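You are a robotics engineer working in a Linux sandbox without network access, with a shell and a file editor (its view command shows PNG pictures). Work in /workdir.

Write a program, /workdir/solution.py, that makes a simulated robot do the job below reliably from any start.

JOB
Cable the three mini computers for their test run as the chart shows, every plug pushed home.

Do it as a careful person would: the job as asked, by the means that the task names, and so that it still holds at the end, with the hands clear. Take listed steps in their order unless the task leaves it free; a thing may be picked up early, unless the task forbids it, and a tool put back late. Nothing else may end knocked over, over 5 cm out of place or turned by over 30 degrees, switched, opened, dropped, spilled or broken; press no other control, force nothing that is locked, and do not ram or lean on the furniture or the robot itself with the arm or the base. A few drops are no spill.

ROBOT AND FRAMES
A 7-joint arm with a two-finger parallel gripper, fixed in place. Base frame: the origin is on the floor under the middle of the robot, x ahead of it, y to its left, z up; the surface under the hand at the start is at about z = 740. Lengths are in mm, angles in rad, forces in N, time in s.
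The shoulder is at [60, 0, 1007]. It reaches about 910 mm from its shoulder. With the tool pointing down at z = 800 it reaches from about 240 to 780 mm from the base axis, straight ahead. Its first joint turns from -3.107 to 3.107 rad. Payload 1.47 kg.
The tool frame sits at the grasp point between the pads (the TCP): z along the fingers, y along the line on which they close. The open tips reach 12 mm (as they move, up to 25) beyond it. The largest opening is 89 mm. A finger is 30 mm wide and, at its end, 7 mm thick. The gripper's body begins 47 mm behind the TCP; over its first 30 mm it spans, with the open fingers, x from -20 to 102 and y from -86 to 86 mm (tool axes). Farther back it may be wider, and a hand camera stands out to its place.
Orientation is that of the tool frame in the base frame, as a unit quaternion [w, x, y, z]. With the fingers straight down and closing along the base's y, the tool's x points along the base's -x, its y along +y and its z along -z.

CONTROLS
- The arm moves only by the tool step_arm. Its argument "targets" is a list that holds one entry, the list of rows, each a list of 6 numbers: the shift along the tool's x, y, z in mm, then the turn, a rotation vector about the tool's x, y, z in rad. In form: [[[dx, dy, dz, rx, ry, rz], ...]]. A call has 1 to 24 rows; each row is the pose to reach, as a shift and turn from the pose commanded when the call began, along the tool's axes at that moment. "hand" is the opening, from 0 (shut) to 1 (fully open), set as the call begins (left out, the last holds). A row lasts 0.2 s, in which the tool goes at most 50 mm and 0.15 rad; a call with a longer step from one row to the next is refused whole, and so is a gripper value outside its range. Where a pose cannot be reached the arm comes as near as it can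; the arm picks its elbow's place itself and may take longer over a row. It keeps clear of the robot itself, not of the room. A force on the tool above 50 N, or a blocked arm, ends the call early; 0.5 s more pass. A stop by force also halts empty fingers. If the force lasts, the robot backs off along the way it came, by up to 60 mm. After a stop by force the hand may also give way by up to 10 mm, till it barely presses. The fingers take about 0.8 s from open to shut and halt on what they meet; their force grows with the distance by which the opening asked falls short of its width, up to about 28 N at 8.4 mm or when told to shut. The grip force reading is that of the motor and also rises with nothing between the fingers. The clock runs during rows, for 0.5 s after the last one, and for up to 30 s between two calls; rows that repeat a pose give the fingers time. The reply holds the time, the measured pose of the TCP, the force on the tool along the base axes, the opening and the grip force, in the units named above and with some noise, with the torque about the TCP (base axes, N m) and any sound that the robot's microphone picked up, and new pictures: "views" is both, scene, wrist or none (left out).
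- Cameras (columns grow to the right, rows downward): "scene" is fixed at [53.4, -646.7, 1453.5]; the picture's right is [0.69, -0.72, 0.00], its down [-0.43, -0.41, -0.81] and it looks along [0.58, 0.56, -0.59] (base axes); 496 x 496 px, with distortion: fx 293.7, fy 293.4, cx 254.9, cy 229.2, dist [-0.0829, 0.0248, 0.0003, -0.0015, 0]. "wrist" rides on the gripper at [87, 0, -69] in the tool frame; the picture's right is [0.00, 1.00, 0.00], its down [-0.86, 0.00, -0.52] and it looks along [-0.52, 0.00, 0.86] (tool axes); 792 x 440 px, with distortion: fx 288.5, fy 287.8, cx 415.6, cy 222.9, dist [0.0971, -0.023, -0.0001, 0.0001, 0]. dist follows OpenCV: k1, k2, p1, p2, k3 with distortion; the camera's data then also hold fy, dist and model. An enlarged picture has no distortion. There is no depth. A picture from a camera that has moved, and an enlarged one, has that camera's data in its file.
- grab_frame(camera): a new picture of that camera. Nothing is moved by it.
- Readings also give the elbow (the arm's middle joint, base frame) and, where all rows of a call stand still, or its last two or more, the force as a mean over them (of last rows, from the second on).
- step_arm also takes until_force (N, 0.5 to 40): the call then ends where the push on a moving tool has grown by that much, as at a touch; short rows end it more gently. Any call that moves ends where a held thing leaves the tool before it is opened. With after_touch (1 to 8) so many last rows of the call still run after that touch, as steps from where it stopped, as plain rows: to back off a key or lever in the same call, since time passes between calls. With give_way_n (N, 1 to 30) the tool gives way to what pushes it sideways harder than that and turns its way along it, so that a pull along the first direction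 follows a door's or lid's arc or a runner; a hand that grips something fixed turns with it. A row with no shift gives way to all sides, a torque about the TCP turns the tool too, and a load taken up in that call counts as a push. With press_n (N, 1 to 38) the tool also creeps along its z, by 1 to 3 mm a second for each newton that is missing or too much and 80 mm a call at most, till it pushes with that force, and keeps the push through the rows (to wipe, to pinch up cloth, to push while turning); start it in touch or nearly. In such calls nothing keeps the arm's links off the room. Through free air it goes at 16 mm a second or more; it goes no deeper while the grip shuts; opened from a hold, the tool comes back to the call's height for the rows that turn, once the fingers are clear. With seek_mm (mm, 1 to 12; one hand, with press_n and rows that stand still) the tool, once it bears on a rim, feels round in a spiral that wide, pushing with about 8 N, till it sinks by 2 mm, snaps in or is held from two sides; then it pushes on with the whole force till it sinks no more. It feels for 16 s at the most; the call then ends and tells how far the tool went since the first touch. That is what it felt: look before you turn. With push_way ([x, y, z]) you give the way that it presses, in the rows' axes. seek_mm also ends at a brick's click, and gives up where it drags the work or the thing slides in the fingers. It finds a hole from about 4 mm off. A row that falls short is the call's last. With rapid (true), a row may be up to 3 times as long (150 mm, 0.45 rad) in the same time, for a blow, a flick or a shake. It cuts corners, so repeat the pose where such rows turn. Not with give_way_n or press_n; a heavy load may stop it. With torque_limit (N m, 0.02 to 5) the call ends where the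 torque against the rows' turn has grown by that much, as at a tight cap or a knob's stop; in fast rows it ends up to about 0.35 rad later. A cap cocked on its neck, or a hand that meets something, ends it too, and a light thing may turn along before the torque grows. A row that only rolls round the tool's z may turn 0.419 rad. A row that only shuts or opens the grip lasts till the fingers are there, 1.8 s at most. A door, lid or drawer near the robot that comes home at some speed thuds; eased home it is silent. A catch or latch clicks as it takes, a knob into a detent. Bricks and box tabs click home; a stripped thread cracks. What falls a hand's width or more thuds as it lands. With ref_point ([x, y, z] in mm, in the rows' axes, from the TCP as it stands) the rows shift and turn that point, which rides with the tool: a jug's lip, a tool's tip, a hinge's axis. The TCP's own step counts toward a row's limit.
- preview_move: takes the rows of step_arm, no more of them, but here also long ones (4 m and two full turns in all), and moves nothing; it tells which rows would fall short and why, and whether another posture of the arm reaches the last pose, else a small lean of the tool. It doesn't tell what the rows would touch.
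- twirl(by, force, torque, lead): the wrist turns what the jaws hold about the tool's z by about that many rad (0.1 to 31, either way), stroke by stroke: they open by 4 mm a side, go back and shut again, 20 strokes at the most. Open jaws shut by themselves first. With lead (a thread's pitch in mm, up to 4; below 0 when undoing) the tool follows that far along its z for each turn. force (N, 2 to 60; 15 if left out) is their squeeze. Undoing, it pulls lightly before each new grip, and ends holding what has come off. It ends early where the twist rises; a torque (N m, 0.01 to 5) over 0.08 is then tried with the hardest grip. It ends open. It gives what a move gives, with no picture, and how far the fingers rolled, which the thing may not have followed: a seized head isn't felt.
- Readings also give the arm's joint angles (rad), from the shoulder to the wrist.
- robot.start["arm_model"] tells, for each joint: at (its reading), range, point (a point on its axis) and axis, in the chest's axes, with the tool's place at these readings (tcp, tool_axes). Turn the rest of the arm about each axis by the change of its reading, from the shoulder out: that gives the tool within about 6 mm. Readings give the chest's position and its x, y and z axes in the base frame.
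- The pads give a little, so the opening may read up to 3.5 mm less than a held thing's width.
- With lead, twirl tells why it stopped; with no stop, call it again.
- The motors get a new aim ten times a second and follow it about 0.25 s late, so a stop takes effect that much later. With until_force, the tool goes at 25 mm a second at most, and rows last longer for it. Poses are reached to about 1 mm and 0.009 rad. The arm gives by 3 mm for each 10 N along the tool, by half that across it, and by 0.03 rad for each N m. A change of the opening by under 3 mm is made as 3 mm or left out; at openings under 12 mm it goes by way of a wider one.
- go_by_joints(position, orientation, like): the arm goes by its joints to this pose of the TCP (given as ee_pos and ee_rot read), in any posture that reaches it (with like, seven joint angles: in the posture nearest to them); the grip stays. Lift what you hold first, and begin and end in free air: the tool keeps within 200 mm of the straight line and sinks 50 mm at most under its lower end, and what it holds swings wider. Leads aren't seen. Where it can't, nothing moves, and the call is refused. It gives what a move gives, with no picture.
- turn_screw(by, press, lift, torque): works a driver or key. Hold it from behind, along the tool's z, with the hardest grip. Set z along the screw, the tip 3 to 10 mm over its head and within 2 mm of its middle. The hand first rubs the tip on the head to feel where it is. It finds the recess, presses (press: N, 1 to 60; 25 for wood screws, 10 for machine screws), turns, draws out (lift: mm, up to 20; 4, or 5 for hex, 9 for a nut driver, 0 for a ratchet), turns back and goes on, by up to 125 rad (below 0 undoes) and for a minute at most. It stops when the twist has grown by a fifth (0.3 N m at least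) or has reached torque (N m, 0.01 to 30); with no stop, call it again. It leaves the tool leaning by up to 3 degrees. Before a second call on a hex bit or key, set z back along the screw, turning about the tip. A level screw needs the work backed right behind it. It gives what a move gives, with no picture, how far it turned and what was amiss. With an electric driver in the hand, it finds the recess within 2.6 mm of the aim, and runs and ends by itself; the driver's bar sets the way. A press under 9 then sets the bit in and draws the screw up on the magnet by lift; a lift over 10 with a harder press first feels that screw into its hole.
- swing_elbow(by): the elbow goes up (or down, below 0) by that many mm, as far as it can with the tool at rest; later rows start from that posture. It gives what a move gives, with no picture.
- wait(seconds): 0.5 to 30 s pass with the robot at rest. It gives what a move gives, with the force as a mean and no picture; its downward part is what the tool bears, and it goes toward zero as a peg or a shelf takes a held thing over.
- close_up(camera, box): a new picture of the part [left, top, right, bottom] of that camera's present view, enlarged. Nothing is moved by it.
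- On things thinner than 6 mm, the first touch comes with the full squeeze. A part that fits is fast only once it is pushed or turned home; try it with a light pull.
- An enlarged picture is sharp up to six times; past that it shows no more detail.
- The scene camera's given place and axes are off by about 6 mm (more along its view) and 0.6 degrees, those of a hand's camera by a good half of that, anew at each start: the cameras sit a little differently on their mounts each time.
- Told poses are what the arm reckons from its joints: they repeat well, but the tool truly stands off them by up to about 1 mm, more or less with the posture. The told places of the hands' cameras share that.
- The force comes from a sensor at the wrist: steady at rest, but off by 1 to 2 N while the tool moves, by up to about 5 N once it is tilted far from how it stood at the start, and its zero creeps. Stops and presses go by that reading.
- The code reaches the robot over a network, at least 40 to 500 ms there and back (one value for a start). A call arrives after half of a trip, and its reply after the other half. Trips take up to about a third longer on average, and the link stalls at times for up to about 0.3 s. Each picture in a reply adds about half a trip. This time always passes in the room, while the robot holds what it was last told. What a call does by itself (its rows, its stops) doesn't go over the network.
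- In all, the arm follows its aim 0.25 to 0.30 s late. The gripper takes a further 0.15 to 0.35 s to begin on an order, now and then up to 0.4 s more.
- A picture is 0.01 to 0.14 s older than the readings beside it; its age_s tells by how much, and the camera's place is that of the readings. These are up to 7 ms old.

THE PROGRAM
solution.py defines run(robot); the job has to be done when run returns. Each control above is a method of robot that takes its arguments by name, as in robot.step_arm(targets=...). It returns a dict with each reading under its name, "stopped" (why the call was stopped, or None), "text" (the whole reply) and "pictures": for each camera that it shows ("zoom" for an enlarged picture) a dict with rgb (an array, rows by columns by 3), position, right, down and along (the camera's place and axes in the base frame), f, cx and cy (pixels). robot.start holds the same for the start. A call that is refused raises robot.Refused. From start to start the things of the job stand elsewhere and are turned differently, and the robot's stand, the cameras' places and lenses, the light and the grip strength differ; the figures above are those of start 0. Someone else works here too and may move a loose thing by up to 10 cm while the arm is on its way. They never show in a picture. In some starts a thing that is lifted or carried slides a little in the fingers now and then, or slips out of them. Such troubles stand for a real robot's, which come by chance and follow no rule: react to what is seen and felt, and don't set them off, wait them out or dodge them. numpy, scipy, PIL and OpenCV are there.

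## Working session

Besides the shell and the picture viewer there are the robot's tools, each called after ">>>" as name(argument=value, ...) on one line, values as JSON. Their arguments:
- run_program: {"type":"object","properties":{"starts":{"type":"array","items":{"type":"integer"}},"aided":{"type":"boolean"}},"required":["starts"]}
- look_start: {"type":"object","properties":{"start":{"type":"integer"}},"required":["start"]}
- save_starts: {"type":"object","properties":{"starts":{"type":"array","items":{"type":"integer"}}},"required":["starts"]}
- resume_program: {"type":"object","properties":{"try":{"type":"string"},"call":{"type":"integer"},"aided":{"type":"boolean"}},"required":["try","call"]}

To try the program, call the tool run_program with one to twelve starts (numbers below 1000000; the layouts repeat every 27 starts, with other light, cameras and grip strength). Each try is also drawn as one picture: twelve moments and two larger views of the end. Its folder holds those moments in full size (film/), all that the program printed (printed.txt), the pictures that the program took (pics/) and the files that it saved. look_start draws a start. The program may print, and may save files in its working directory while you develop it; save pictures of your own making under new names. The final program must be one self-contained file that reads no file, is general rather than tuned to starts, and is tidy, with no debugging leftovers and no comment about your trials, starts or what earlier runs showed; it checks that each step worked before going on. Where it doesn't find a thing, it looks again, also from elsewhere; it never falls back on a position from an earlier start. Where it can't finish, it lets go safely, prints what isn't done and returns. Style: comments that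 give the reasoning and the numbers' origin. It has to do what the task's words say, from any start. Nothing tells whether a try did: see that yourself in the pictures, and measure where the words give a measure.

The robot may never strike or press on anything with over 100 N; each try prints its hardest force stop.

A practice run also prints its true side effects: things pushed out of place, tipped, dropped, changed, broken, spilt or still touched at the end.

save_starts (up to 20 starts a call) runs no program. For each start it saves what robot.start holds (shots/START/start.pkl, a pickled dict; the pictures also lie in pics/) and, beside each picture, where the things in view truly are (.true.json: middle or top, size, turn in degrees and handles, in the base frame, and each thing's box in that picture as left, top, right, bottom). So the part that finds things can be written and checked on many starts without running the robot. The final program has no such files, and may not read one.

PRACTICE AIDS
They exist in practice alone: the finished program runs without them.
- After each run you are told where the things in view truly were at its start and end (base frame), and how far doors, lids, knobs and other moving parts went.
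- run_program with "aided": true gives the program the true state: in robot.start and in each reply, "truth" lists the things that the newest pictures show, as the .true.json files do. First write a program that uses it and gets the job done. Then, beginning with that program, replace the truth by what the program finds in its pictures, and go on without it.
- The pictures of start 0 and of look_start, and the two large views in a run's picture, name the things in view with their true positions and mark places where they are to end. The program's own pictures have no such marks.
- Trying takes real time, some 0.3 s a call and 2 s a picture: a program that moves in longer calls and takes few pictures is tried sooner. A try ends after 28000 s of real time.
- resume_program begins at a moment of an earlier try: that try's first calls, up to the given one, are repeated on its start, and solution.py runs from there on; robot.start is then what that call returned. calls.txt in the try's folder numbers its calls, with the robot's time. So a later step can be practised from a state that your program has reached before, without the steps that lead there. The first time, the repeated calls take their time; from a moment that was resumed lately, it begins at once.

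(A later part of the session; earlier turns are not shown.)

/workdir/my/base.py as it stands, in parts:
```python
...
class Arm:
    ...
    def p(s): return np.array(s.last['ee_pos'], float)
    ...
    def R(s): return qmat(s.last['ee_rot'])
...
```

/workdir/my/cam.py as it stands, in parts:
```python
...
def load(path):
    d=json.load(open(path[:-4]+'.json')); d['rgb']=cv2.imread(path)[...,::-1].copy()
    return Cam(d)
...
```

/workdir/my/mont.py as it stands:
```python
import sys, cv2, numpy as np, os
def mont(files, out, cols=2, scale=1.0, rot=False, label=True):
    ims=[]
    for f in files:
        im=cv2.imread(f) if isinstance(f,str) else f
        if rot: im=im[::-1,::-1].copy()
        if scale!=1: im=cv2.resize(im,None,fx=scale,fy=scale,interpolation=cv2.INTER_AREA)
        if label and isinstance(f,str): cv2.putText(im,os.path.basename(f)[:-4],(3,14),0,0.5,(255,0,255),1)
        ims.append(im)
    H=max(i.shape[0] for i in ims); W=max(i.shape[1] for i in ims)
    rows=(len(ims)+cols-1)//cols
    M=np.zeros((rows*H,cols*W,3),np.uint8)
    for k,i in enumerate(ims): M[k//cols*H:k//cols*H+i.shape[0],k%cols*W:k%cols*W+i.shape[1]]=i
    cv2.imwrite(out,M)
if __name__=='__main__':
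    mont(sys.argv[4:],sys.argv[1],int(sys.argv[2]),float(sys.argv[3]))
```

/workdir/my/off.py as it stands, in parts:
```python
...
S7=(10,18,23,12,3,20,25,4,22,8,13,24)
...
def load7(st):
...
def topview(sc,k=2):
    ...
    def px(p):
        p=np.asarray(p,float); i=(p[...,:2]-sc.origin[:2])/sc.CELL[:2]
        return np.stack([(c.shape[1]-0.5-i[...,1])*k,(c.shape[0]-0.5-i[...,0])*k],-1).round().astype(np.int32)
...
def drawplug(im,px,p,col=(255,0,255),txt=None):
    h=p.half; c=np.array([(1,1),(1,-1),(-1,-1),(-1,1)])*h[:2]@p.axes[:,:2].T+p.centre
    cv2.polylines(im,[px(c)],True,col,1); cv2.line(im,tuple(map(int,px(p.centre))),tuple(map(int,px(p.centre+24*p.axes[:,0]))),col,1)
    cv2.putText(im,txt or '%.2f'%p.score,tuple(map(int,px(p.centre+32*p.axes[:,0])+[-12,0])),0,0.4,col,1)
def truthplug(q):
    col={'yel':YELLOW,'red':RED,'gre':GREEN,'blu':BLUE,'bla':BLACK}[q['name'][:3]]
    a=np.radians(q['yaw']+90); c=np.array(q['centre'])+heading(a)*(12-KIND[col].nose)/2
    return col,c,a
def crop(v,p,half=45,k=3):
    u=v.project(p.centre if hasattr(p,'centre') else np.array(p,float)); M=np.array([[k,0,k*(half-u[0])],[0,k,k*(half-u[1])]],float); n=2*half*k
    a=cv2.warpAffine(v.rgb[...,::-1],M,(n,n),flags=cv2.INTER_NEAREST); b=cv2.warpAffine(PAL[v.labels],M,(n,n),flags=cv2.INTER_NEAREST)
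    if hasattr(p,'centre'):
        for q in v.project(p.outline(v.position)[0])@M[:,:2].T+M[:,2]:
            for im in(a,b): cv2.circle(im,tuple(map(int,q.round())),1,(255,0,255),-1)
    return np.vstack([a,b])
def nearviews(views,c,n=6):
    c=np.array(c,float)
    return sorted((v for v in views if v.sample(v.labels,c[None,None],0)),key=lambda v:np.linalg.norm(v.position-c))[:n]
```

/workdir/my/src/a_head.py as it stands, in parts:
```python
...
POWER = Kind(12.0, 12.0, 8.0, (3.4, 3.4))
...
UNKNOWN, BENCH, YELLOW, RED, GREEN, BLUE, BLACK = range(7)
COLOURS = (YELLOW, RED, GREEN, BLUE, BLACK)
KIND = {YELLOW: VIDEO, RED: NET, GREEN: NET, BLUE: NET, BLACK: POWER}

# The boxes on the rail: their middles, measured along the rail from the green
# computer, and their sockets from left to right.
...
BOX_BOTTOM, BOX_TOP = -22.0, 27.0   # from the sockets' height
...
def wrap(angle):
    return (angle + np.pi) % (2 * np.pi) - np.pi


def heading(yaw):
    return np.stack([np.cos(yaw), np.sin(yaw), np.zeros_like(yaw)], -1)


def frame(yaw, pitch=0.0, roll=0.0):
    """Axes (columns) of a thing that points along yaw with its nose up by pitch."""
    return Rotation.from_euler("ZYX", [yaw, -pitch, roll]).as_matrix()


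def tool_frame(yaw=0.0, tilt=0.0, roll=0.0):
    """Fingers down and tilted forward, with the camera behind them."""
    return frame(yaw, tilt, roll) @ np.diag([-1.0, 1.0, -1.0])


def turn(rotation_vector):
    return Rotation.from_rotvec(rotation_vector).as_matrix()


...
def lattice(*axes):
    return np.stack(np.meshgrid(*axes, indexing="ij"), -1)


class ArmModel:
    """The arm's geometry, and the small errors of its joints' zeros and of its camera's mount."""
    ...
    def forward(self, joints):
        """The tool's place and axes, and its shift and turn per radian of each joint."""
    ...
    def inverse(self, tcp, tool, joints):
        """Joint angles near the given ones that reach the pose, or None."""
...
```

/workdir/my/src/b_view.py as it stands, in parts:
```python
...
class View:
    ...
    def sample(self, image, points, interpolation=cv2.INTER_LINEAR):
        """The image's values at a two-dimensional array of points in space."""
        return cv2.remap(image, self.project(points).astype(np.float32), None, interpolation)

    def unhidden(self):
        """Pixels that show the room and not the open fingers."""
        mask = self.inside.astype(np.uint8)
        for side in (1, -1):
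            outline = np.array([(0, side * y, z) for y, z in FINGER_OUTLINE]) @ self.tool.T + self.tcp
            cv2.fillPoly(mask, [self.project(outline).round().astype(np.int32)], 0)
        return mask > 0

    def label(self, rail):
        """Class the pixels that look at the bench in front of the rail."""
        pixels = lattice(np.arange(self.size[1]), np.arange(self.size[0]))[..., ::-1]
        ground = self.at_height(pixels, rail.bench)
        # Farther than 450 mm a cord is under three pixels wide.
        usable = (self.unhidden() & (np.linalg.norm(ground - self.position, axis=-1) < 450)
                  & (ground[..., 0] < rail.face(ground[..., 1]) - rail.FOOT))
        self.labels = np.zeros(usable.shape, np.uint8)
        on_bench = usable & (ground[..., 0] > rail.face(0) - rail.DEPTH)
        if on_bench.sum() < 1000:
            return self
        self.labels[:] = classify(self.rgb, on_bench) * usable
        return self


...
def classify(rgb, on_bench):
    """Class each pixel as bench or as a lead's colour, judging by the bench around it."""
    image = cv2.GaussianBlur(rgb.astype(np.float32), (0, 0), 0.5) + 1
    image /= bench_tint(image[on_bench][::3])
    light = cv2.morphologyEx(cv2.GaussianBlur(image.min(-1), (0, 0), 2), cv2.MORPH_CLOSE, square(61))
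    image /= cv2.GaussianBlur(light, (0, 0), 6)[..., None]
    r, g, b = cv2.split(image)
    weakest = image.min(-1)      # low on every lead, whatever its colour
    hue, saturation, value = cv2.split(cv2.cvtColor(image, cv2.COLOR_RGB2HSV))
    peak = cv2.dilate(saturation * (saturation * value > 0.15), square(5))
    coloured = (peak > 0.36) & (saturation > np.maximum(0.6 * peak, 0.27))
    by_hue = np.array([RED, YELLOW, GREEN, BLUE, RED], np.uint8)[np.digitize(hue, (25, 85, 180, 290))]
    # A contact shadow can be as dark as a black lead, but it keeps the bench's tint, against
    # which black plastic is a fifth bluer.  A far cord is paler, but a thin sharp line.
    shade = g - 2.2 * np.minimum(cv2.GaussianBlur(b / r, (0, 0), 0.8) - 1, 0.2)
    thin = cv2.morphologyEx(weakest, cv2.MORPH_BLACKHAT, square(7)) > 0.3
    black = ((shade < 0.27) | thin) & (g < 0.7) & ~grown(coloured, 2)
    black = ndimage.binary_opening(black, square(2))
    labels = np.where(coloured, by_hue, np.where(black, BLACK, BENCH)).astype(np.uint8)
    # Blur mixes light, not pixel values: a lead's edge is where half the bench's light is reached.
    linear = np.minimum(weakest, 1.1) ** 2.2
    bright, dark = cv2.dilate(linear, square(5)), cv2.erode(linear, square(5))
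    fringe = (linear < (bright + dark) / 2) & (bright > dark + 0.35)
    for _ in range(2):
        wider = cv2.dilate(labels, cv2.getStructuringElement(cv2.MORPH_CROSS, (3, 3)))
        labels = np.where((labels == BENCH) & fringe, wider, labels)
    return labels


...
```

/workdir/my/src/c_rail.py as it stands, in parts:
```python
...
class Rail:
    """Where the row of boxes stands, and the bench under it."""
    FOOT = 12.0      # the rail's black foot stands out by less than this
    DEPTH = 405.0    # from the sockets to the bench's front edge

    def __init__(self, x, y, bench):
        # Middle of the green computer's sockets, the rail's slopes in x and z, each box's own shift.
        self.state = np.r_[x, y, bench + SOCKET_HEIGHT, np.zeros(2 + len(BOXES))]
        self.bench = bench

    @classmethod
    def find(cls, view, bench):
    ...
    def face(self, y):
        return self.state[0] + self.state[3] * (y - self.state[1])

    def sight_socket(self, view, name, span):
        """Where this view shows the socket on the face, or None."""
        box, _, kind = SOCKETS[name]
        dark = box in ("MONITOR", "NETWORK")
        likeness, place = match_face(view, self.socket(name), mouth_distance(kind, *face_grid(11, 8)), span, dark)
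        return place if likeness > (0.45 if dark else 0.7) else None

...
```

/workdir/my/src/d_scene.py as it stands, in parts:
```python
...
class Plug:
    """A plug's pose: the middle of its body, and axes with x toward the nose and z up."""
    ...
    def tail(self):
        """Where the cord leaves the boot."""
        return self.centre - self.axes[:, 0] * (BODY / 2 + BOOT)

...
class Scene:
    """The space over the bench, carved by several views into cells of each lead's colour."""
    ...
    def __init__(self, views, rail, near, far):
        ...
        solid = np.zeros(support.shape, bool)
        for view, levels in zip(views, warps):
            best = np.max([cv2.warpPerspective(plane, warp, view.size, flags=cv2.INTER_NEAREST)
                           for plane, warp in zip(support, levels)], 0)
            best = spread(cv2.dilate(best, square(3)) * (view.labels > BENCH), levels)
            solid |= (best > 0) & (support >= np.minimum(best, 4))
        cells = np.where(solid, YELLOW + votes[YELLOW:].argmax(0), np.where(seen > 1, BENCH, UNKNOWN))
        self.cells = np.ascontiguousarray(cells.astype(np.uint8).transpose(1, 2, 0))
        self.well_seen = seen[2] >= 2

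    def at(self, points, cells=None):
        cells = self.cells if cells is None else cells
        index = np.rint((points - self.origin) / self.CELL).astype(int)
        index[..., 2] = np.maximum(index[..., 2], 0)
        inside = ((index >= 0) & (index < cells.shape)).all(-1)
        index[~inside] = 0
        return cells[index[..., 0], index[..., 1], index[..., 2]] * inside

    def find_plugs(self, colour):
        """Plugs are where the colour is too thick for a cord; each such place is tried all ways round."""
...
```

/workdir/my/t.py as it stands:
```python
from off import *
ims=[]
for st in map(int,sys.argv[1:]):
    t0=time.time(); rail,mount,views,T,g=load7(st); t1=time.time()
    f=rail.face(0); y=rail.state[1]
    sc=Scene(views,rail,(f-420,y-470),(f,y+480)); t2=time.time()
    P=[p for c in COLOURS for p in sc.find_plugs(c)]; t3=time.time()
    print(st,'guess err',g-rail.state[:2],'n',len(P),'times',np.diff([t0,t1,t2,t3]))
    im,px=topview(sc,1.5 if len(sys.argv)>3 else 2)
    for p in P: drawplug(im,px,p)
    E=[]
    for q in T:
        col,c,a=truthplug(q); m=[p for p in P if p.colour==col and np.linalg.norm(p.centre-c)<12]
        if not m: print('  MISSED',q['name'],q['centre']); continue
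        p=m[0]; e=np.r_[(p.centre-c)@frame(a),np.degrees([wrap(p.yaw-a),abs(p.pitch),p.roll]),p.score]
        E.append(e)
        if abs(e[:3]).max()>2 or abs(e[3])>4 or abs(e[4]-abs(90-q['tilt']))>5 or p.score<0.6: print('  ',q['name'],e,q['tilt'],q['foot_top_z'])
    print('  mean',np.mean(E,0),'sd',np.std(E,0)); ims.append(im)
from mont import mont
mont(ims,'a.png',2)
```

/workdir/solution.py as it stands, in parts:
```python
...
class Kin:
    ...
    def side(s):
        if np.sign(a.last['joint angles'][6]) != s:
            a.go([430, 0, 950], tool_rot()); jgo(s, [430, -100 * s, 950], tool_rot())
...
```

View /workdir/my/a.png

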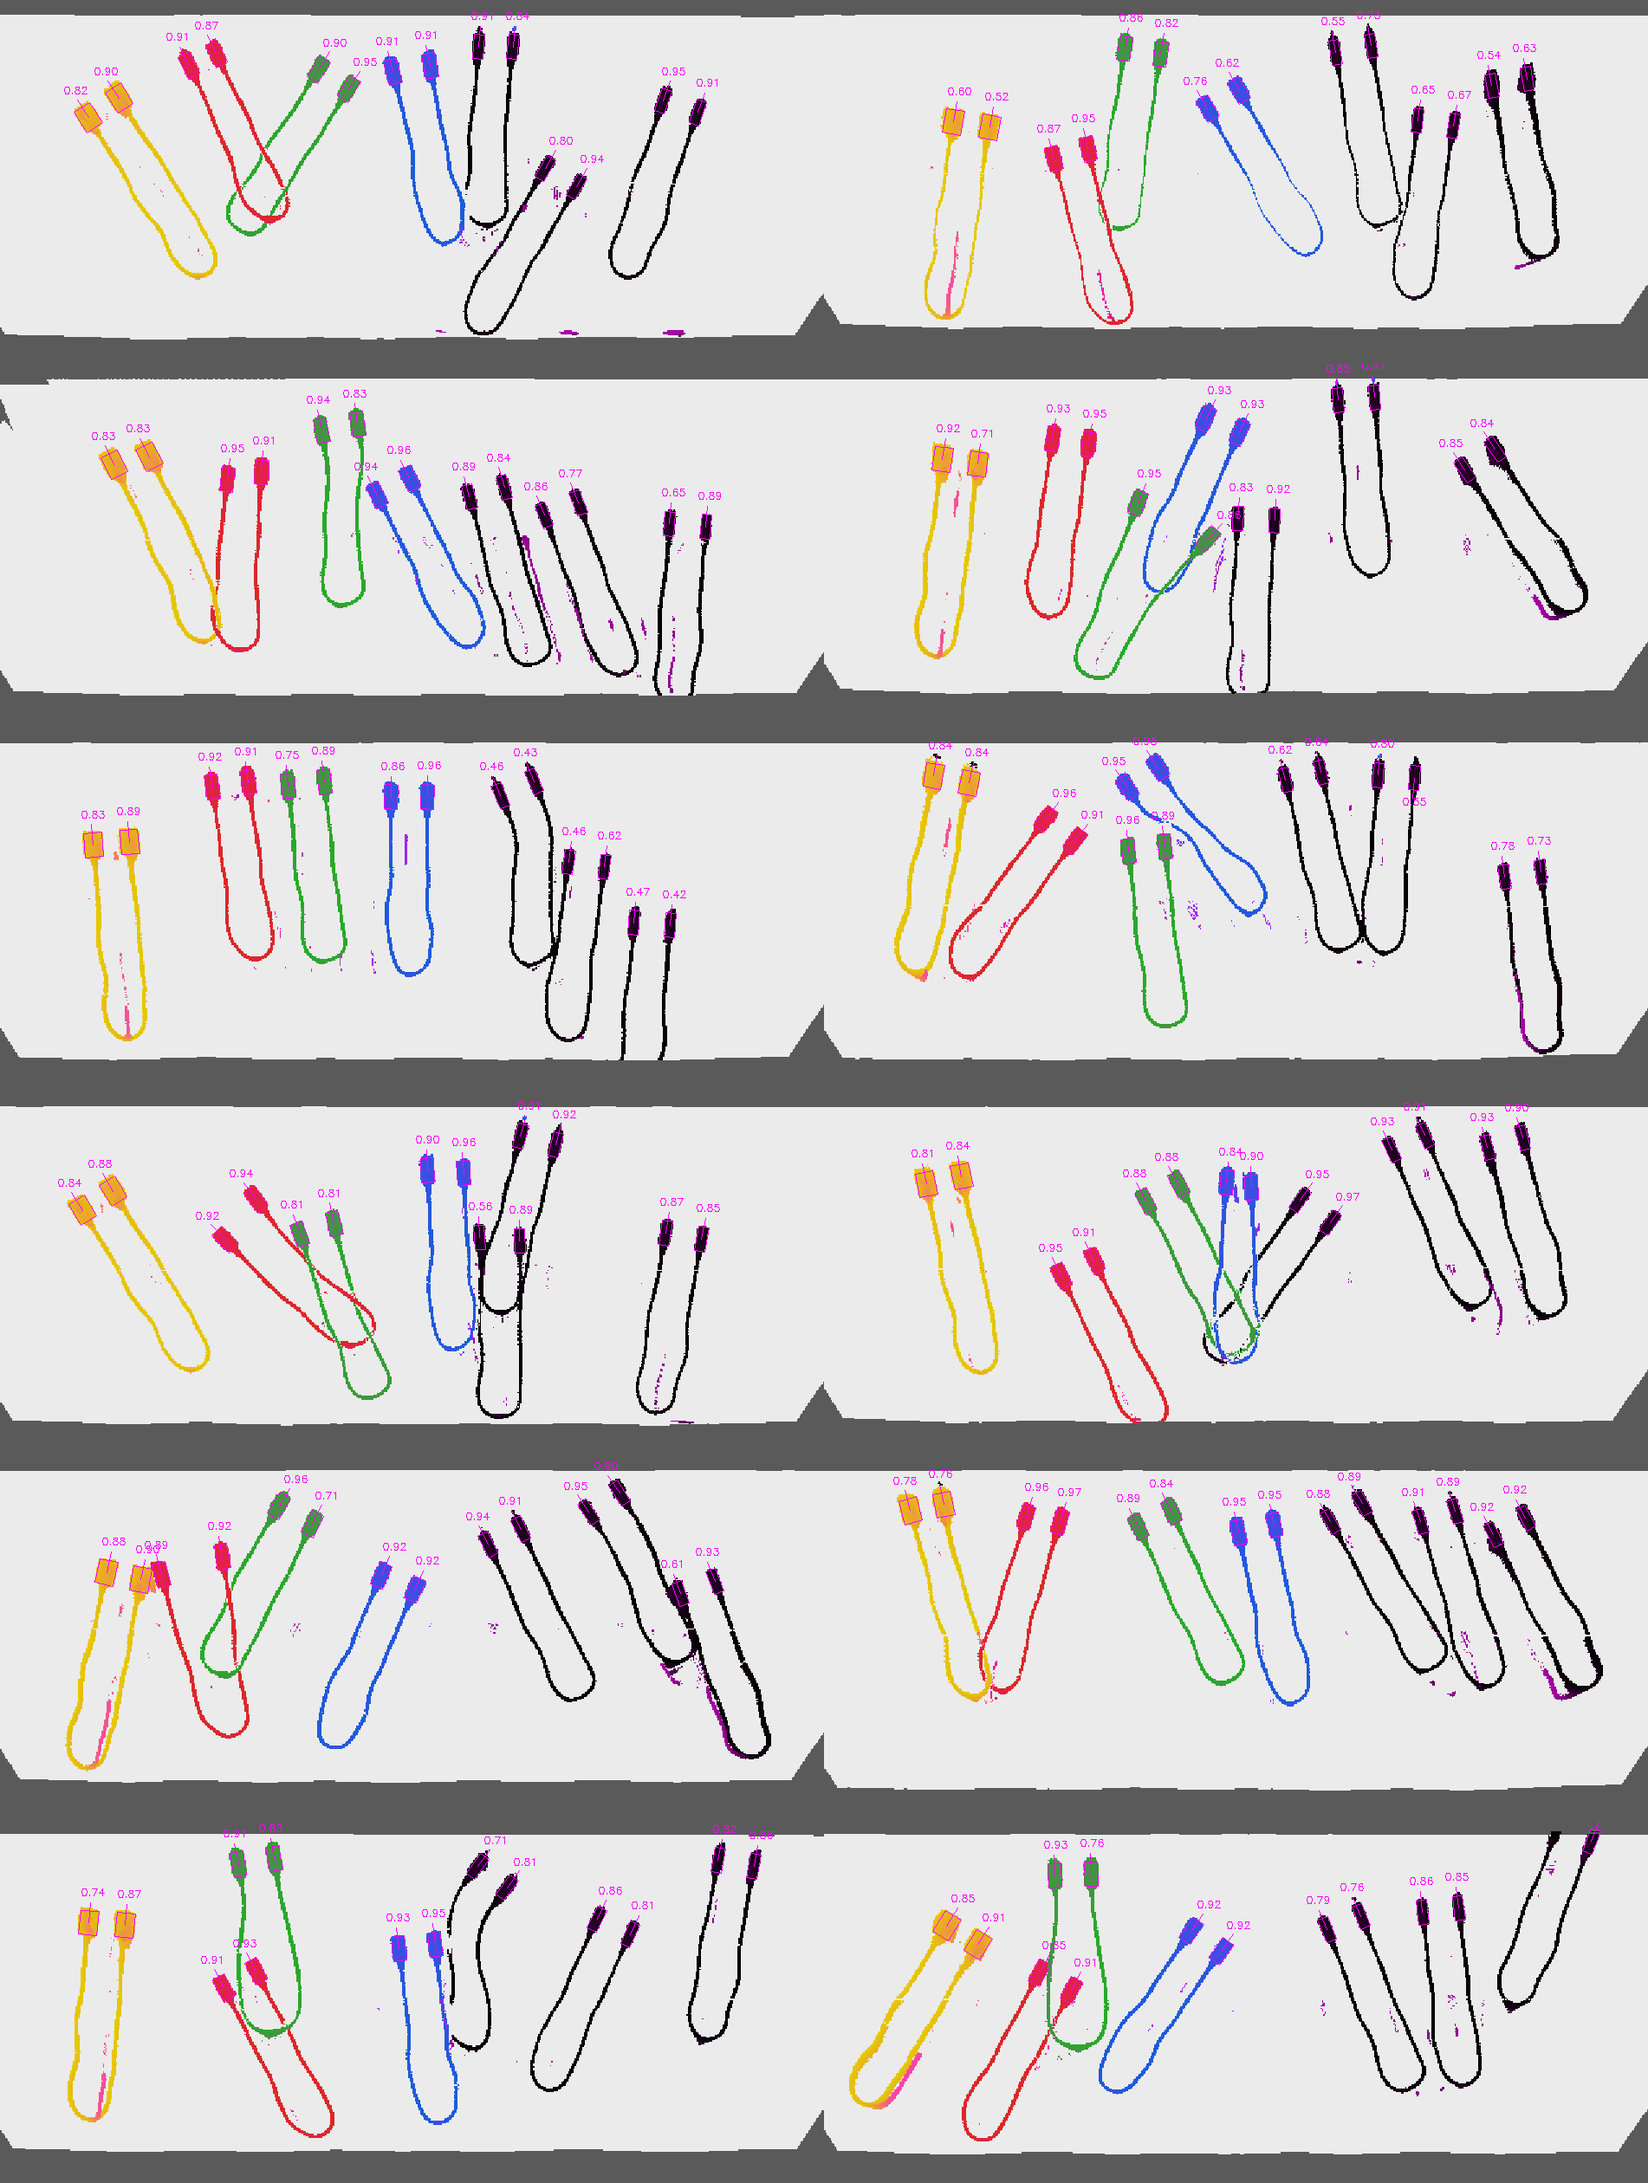

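```bash
cd /workdir/my
cat > t3.py <<'E'
from off import *
from mont import mont
rail,mount,views,T,g=load7(3); col,c,a=truthplug(T[-1]); p=Plug(col,c,frame(a)).fit(views,rail.bench); print(p.score,p.centre-c,np.degrees([p.pitch,p.roll]))
top=np.hstack([crop(v,p,40,3) for v in nearviews(views,c)])
rail,mount,views,T,g=load7(24)
out=[]
for vs,y0 in ((views[-3:],-330),(views[:2],430)):
  for v in vs:
    for z in (740,):
        P=lattice(rail.state[0]+np.arange(100,-60,-.55),rail.state[1]+y0+np.arange(80,-80,-.55),[z])[:,:,0]
        im=v.sample(v.rgb,P)[...,::-1].copy(); cv2.line(im,(0,182),(300,182),(0,0,255)); cv2.line(im,(145,0),(145,300),(0,0,255)); out.append(im); print(v.position-[rail.state[0],rail.state[1]+y0,740])
mont([top,np.hstack(out)],'a.png',1)
E
python t3.py
```

```text
0.43509615384615385 [-1.75  0.37 -0.04] [0.12 1.07]
[-188.74  582.17  228.29]
[-189.71  432.19  228.64]
[-368.8   433.32  228.1 ]
[-188.37 -477.7   228.41]
[-368.43 -477.24  227.96]
```

View /workdir/my/a.png

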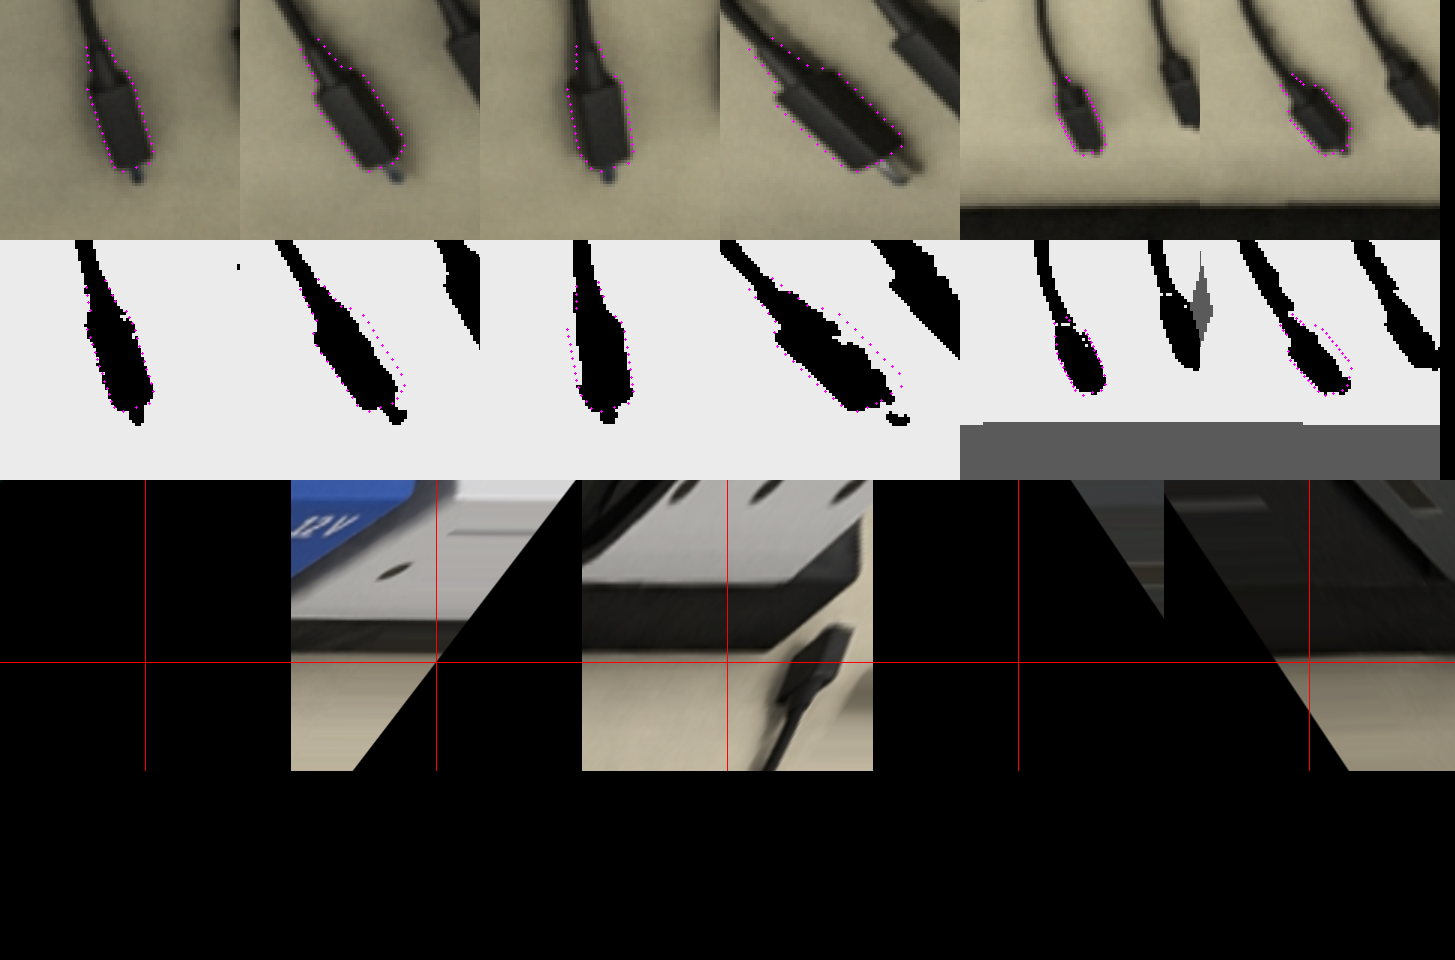

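```bash
cd /workdir/my; python - <<'E'
v=open('src/b_view.py').read()
v=v.replace("np.minimum(cv2.GaussianBlur(b / r, (0, 0), 0.8) - 1, 0.2)","np.clip(cv2.GaussianBlur(b / r, (0, 0), 0.8) - 1, 0, 0.2)").replace("shade < 0.27","shade < 0.29")
v=v.replace('''        usable = (self.unhidden() & (np.linalg.norm(ground - self.position, axis=-1) < 450)
                  & (ground[..., 0] < rail.face(ground[..., 1]) - rail.FOOT))
''','''        usable = self.unhidden() & (np.linalg.norm(ground - self.position, axis=-1) < 450)
        usable &= ground[..., 0] < rail.face(0) + 70
        for share in (0, 0.1, 0.2, 0.3):
            usable &= ~rail.covers(ground + share * (self.position - ground), 3)
''')
open('src/b_view.py','w').write(v)
r=open('src/c_rail.py').read()
r=r.replace('''    FOOT = 12.0      # the rail's black foot stands out by less than this
''','''    ENDS = -353.0, 445.0     # of the rail, from the green computer
''')
r=r.replace('''    def sight_socket(''','''    def covers(self, points, margin):
        """Are these points in the rail or its boxes, or nearer to them than margin?"""
        along = points[..., 1] - self.state[1]
        return ((points[..., 0] > self.face(points[..., 1]) - margin) & (points[..., 2] < self.state[2] + BOX_TOP + margin)
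                & (along > self.ENDS[0] - margin) & (along < self.ENDS[1] + margin))

    def sight_socket(''')
open('src/c_rail.py','w').write(r)
s=open('src/d_scene.py').read().rstrip()+'''

    def trace(self, start, ends):
        """Follow the cord from the plug start.  For each of ends: (cost, path) of the best way to it.

        A beam search over place and heading.  Leaving the colour and bending cost; the cord's known
        length tells its own far end from a neighbour's where cords cross or run side by side.
        """
        if start.colour not in self.tolls:
            own = ndimage.uniform_filter((self.cells == start.colour).astype(np.float32), (3, 3, 1))
            covered = ndimage.maximum_filter((self.cells != BENCH) & (self.cells != start.colour), (3, 3, 3))
            self.tolls[start.colour] = (1 - np.minimum(1.5 * own, 1)) * np.where(covered, 0.25, 1).astype(np.float32) - 0.25
        tolls, length, stride = self.tolls[start.colour], CORD_LENGTH[start.colour], 5.0
        bend, climb = lattice(np.linspace(-0.48, 0.48, 9), (-3.0, 0.0, 3.0)).reshape(-1, 2).T
        place, yaw, cost = start.tail[None], np.array([start.yaw + np.pi]), np.zeros(1)
        history, best = [], [(np.inf, None)] * len(ends)
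        for step in range(1, int((length + 30) / stride)):
            parent = np.repeat(np.arange(len(yaw)), len(bend))
            yaw = (yaw[:, None] + bend).ravel()
            rise = np.tile(climb, len(place))
            place = place[parent] + heading(yaw) * np.sqrt(stride ** 2 - 0.5 * rise ** 2)[:, None]
            place[:, 2] = np.maximum(place[:, 2] + rise, self.origin[2])
            cost = (cost[:, None] + 2 * bend ** 2 + 0.03 * abs(climb)).ravel() + self.at(place, tolls) + 0.25
            order = np.argsort(cost)[:4000]
            state = np.rint(np.c_[place[order] / (3, 3, 4), yaw[order] / 0.24]).astype(np.int64)
            keep = order[np.sort(np.unique(state @ (10 ** 9, 10 ** 6, 10 ** 3, 1), return_index=True)[1])[:500]]
            place, yaw, cost = place[keep], yaw[keep], cost[keep]
            history.append((place, parent[keep]))
            for k, end in enumerate(ends):
                offset = (end.tail - place) @ end.axes
                total = (cost + np.sum((offset / (5, 3, 5)) ** 2, 1) + (wrap(yaw - end.yaw) / 0.4) ** 2
                         + ((step * stride + offset[:, 0] - length) / 7) ** 2)
                if total.min() < best[k][0]:
                    path, i = [], total.argmin()
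                    for places, parents in history[::-1]:
                        path.append(places[i])
                        i = parents[i]
                    best[k] = total.min(), np.array([start.tail] + path[::-1])
        return best


'''
s=s.replace("        self.well_seen = seen[2] >= 2\n","        self.well_seen = seen[2] >= 2\n        self.tolls = {}\n")
open('src/d_scene.py','w').write(s)
h=open('src/a_head.py').read()
h=h.replace("BLACK: POWER}\n","BLACK: POWER}\nCORD_LENGTH = {YELLOW: 430.0, RED: 390.0, GREEN: 390.0, BLUE: 390.0, BLACK: 390.0}   # boot to boot\n")
open('src/a_head.py','w').write(h)
E
cat > t4.py <<'E'
from off import *
from mont import mont
ims=[]
for st in S7:
    rail,mount,views,T,g=load7(st); f=rail.face(0); y=rail.state[1]
    sc=Scene(views,rail,(f-430,y-480),(f+40,y+490)); im,px=topview(sc,1.4)
    out=[]; t=time.time()
    for c in COLOURS:
        P=sorted(sc.find_plugs(c),key=lambda p:-p.centre[1])
        for p in P: drawplug(im,px,p)
        for i in range(0,len(P),2):
            O=[q for q in P if q is not P[i]]; R=sc.trace(P[i],O); o=np.argsort([r[0] for r in R]); path=R[o[0]][1]
            L=np.linalg.norm(np.diff(np.r_[path,[O[o[0]].tail]],axis=0),axis=1).sum()
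            out.append('%d/%.1f%s'%(L,R[o[0]][0],'(%.0f)'%R[o[1]][0] if len(o)>1 else ''))
            cv2.polylines(im,[px(path)],False,(255,255,0),1)
    print(st,' '.join(out),round(time.time()-t,1)); ims.append(im)
mont([ims[i] for i in (4,6,7,8,10,11)],'a.png',2)
E
python t4.py
```

```text
10 428/2.9 390/3.4 392/3.6 390/2.2 392/5.3(234) 388/3.4(974) 387/3.1(993) 3.1
18 424/4.8 387/6.5 393/290.6 385/17.4 391/8.8(126) 387/5.1(139) 387/3.0(844) 3.5
23 434/3.1 389/3.5 391/2.1 387/2.6 391/1.9(80) 387/2.7(352) 271/982.5(1164) 2.8
12 432/2.3 386/2.7 393/2.7 386/3.6 265/992.8(3103) 387/3.0(964) 392/2.5(1994) 2.9
3 431/2.6 387/3.0 392/2.3 386/2.5 391/2.4(147) 387/3.1(148) 253/1009.3(1323) 2.8
20 431/2.0 387/2.7 391/2.1 388/4.5 393/2.7(3) 385/2.5(3) 391/2.3(2802) 2.4
25 433/2.7 387/4.3 393/3.6 386/2.7 391/2.8(314) 386/2.5(254) 391/2.8(2340) 3.0
4 428/2.5 387/4.5 400/6.4 394/6.2 396/11.3(1118) 390/2.8(217) 387/2.7(963) 2.8
22 432/2.5 386/2.9 392/3.3 386/2.7 390/2.3(560) 386/2.4(349) 387/2.8(364) 3.0
8 433/3.3 386/4.1 392/2.6 387/2.5 391/2.8(25) 391/2.4(27) 386/2.5(536) 2.7
13 428/2.6 382/3.9 392/3.0 390/2.5 395/8.7(851) 386/2.5(1039) 391/2.4(1481) 2.7
24 433/2.3 387/3.2 393/2.2 386/2.5 396/2.7(8) 385/3.0(831) 392/2.8(579) 2.8
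```

View /workdir/my/a.png

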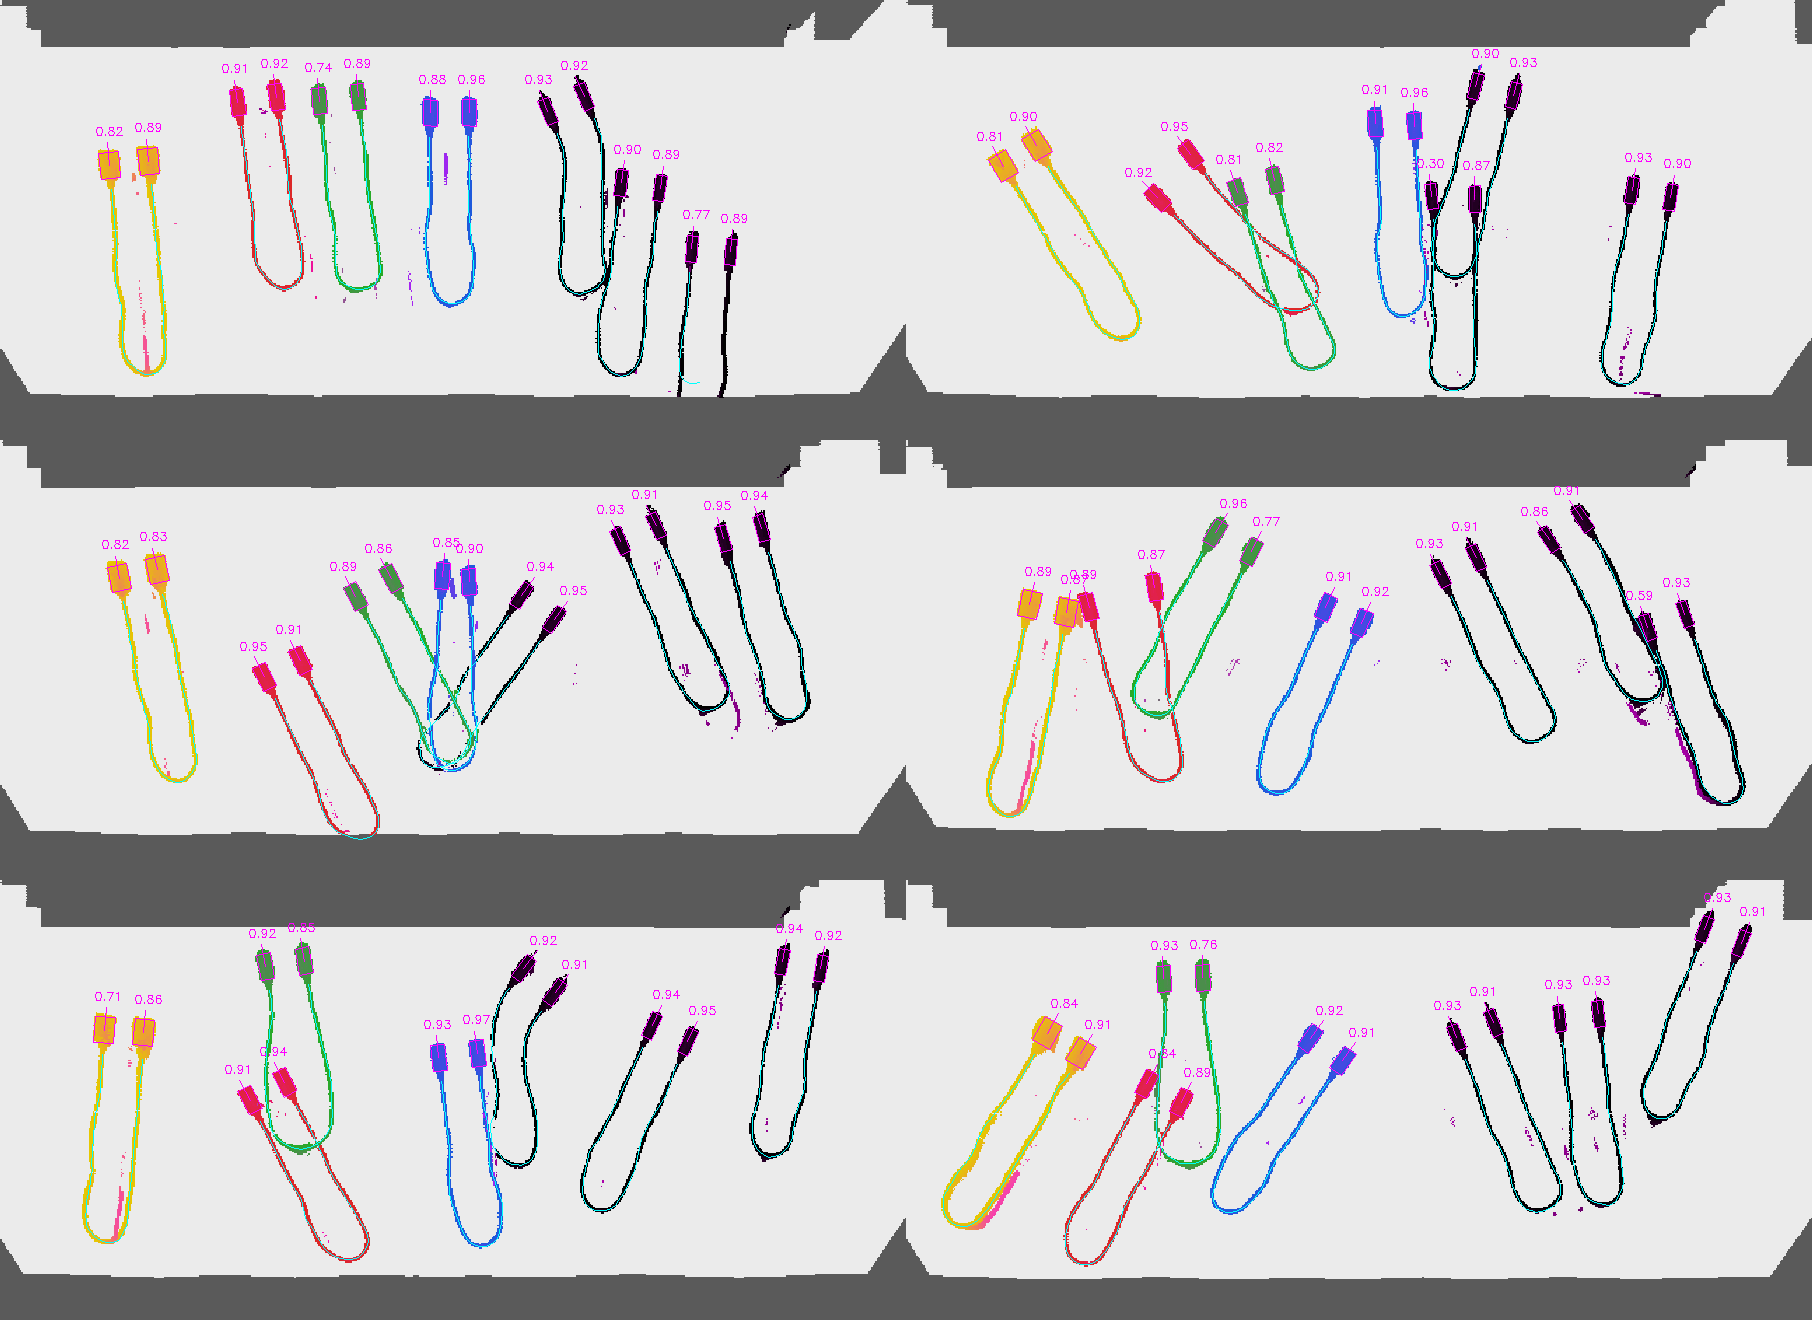

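```bash
cd /workdir/my
df -h /workdir | tail -1; grep -h -i "snap" ../runs/006_start0/printed.txt | head -3 | cut -c1-420; grep -h -i "left the tool" ../runs/006_start0/printed.txt | head -2 | cut -c1-420; grep -h -i "short\|reach" ../runs/00[4567]*/printed.txt | head -3 | cut -c1-300
cat > t5.py <<'E'
from off import *
s,log=pickle.load(open('/workdir/runs/007_start4/log.pkl','rb')); m=ArmModel(s); print(m.limits)
def elbow(q):
    J=m.forward(q)[2]; axes,shift=np.eye(3),np.zeros(3)
    for k,(point,step) in enumerate(zip(m.points,turn(m.axes*(q-m.zero)[:,None]))):
        if k==3: return axes@point+shift
        shift,axes=shift+axes@(point-step@point),axes@step
for p in ((400,0,765),(520,150,765),(620,-100,765),(560,300,811),(660,300,811)):
    phi=np.arctan2(p[1],p[0])
    for d in (0,0.35,0.6,0.9):
        q=m.inverse(np.array(p),tool_frame(phi-d),[phi+.6,.6,-.7,1.9,.5,.9,2.6])
        print(p,d,q,None if q is None else elbow(q).round())
for p in ((660,-446,811),(660,-400,811),(660,-350,811),(660,420,811),(650,-410,765)):
    phi=np.arctan2(p[1],p[0]); sg=-np.sign(phi)
    print(p,[ (t,None if q is None else q[3].round(2)) for t in (0,.08,.16,.24) for q in [m.inverse(np.array(p),tool_frame(0,t),[phi+.6*sg,.6,-.7*sg,1.9,.5*sg,.9,2.6*sg])]])
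E
python t5.py
```

```text
/dev/vda        252G  2.1G   80G   3% /
seek | clock: 98.7; ee_pos: [660.2, -55.2, 810.2]; force: [-2.4, 0.5, -1.7]; mean force: [-11.26, 0.4, 1.29]; opening: 14.9; finger_force: 28.0; the tool went since the first touch: [9.3, -0.2, 0.2]; heard: snap; stopped in row 10: it sank and bears again, or is held from two sides; the commanded pose is now the measured one
seek | clock: 161.4; ee_pos: [660.3, 126.4, 810.2]; force: [-3.0, -0.4, -1.6]; mean force: [-10.95, -0.91, -0.1]; opening: 14.9; finger_force: 27.5; the tool went since the first touch: [6.5, 0.1, 0.0]; heard: snap; stopped in row 10: it sank and bears again, or is held from two sides; the commanded pose is now the measured one
seek | clock: 477.6; ee_pos: [661.0, -0.8, 811.8]; force: [-0.9, -0.3, -0.3]; mean force: [-12.32, -0.21, 2.44]; opening: 12.0; finger_force: 27.7; the tool went since the first touch: [9.0, 0.1, 0.8]; heard: snap; stops so far: 2, the hardest at 50 N; stopped in row 10: it sank and bears again, or is held from two sides; the commanded
carry | clock: 228.0; ee_pos: [617.8, 10.7, 827.0]; force: [0.0, -0.5, 0.1]; opening: 0.0; finger_force: 22.1; stopped in row 13: the held thing left the tool; the commanded pose is now the measured one
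-400 0 would fall short: row 1 (row 1: joint 7 at its end (1 is at the shoulder); short by 116.0 mm and 0.0 rad; no clear posture reaches the last pose from here; it does with the tool turned by [0.0, -0.524, 0.0] rad about the base axes)
-400 0.15 would fall short: row 1 (row 1: joint 7 at its end (1 is at the shoulder); short by 100.0 mm and 0.07 rad; another posture of the arm reaches the last pose)
-350 0 would fall short: row 1 (row 1: joint 7 at its end (1 is at the shoulder); short by 71.0 mm and 0.0 rad; another posture of the arm reaches the last pose)
[[-3.05 -2.02 -3.05 -0.05 -3.05 -1.66 -3.05]
 [ 3.05  2.06  3.05  3.16  3.05  3.11  3.05]]
(400, 0, 765) 0 [ 1.27  0.1  -1.23  2.71  0.24  0.4   2.97] [ 121.   29. 1297.]
(400, 0, 765) 0.35 [ 1.51  0.34 -1.39  2.68  0.72  0.52  2.97] [ 117.  102. 1281.]
(400, 0, 765) 0.6 [ 1.59  0.66 -1.45  2.63  1.08  0.76  2.97] [ 109.  186. 1234.]
(400, 0, 765) 0.9 None None
(520, 150, 765) 0 [ 1.04  0.52 -0.73  2.16  0.57  0.66  2.78] [ 180.  136. 1243.]
(520, 150, 765) 0.35 [ 1.25  0.65 -0.96  2.14  0.8   0.77  2.97] [ 164.  178. 1221.]
(520, 150, 765) 0.6 [ 1.52  1.2  -1.39  2.08  1.32  1.24  2.97] [ 126.  273. 1105.]
(520, 150, 765) 0.9 None None
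(620, -100, 765) 0 [ 0.41  0.74 -0.67  1.79  0.6   0.83  2.74] [ 282.   60. 1196.]
(620, -100, 765) 0.35 [ 0.56  0.85 -0.88  1.77  0.82  0.93  2.97] [ 287.   95. 1175.]
(620, -100, 765) 0.6 None None
(620, -100, 765) 0.9 None None
(560, 300, 811) 0 [ 1.13  0.69 -0.71  1.72  0.54  0.94  2.85] [ 185.  182. 1207.]
(560, 300, 811) 0.35 [ 1.41  1.   -1.17  1.67  0.99  1.18  2.97] [ 150.  246. 1149.]
(560, 300, 811) 0.6 None None
(560, 300, 811) 0.9 None None
(660, 300, 811) 0 [ 0.85  0.98 -0.64  1.18  0.57  1.16  2.91] [ 260.  178. 1136.]
(660, 300, 811) 0.35 None None
(660, 300, 811) 0.6 None None
(660, 300, 811) 0.9 None None
(660, -446, 811) [(0, None), (0.08, None), (0.16, np.float64(0.67)), (0.24, np.float64(0.89))]
(660, -400, 811) [(0, np.float64(0.54)), (0.08, np.float64(0.86)), (0.16, np.float64(1.03)), (0.24, np.float64(1.16))]
(660, -350, 811) [(0, np.float64(0.98)), (0.08, np.float64(1.13)), (0.16, np.float64(1.26)), (0.24, np.float64(1.36))]
(660, 420, 811) [(0, None), (0.08, np.float64(0.67)), (0.16, np.float64(0.91)), (0.24, np.float64(1.06))]
(650, -410, 765) [(0, np.float64(0.67)), (0.08, np.float64(0.91)), (0.16, np.float64(1.06)), (0.24, np.float64(1.18))]
```

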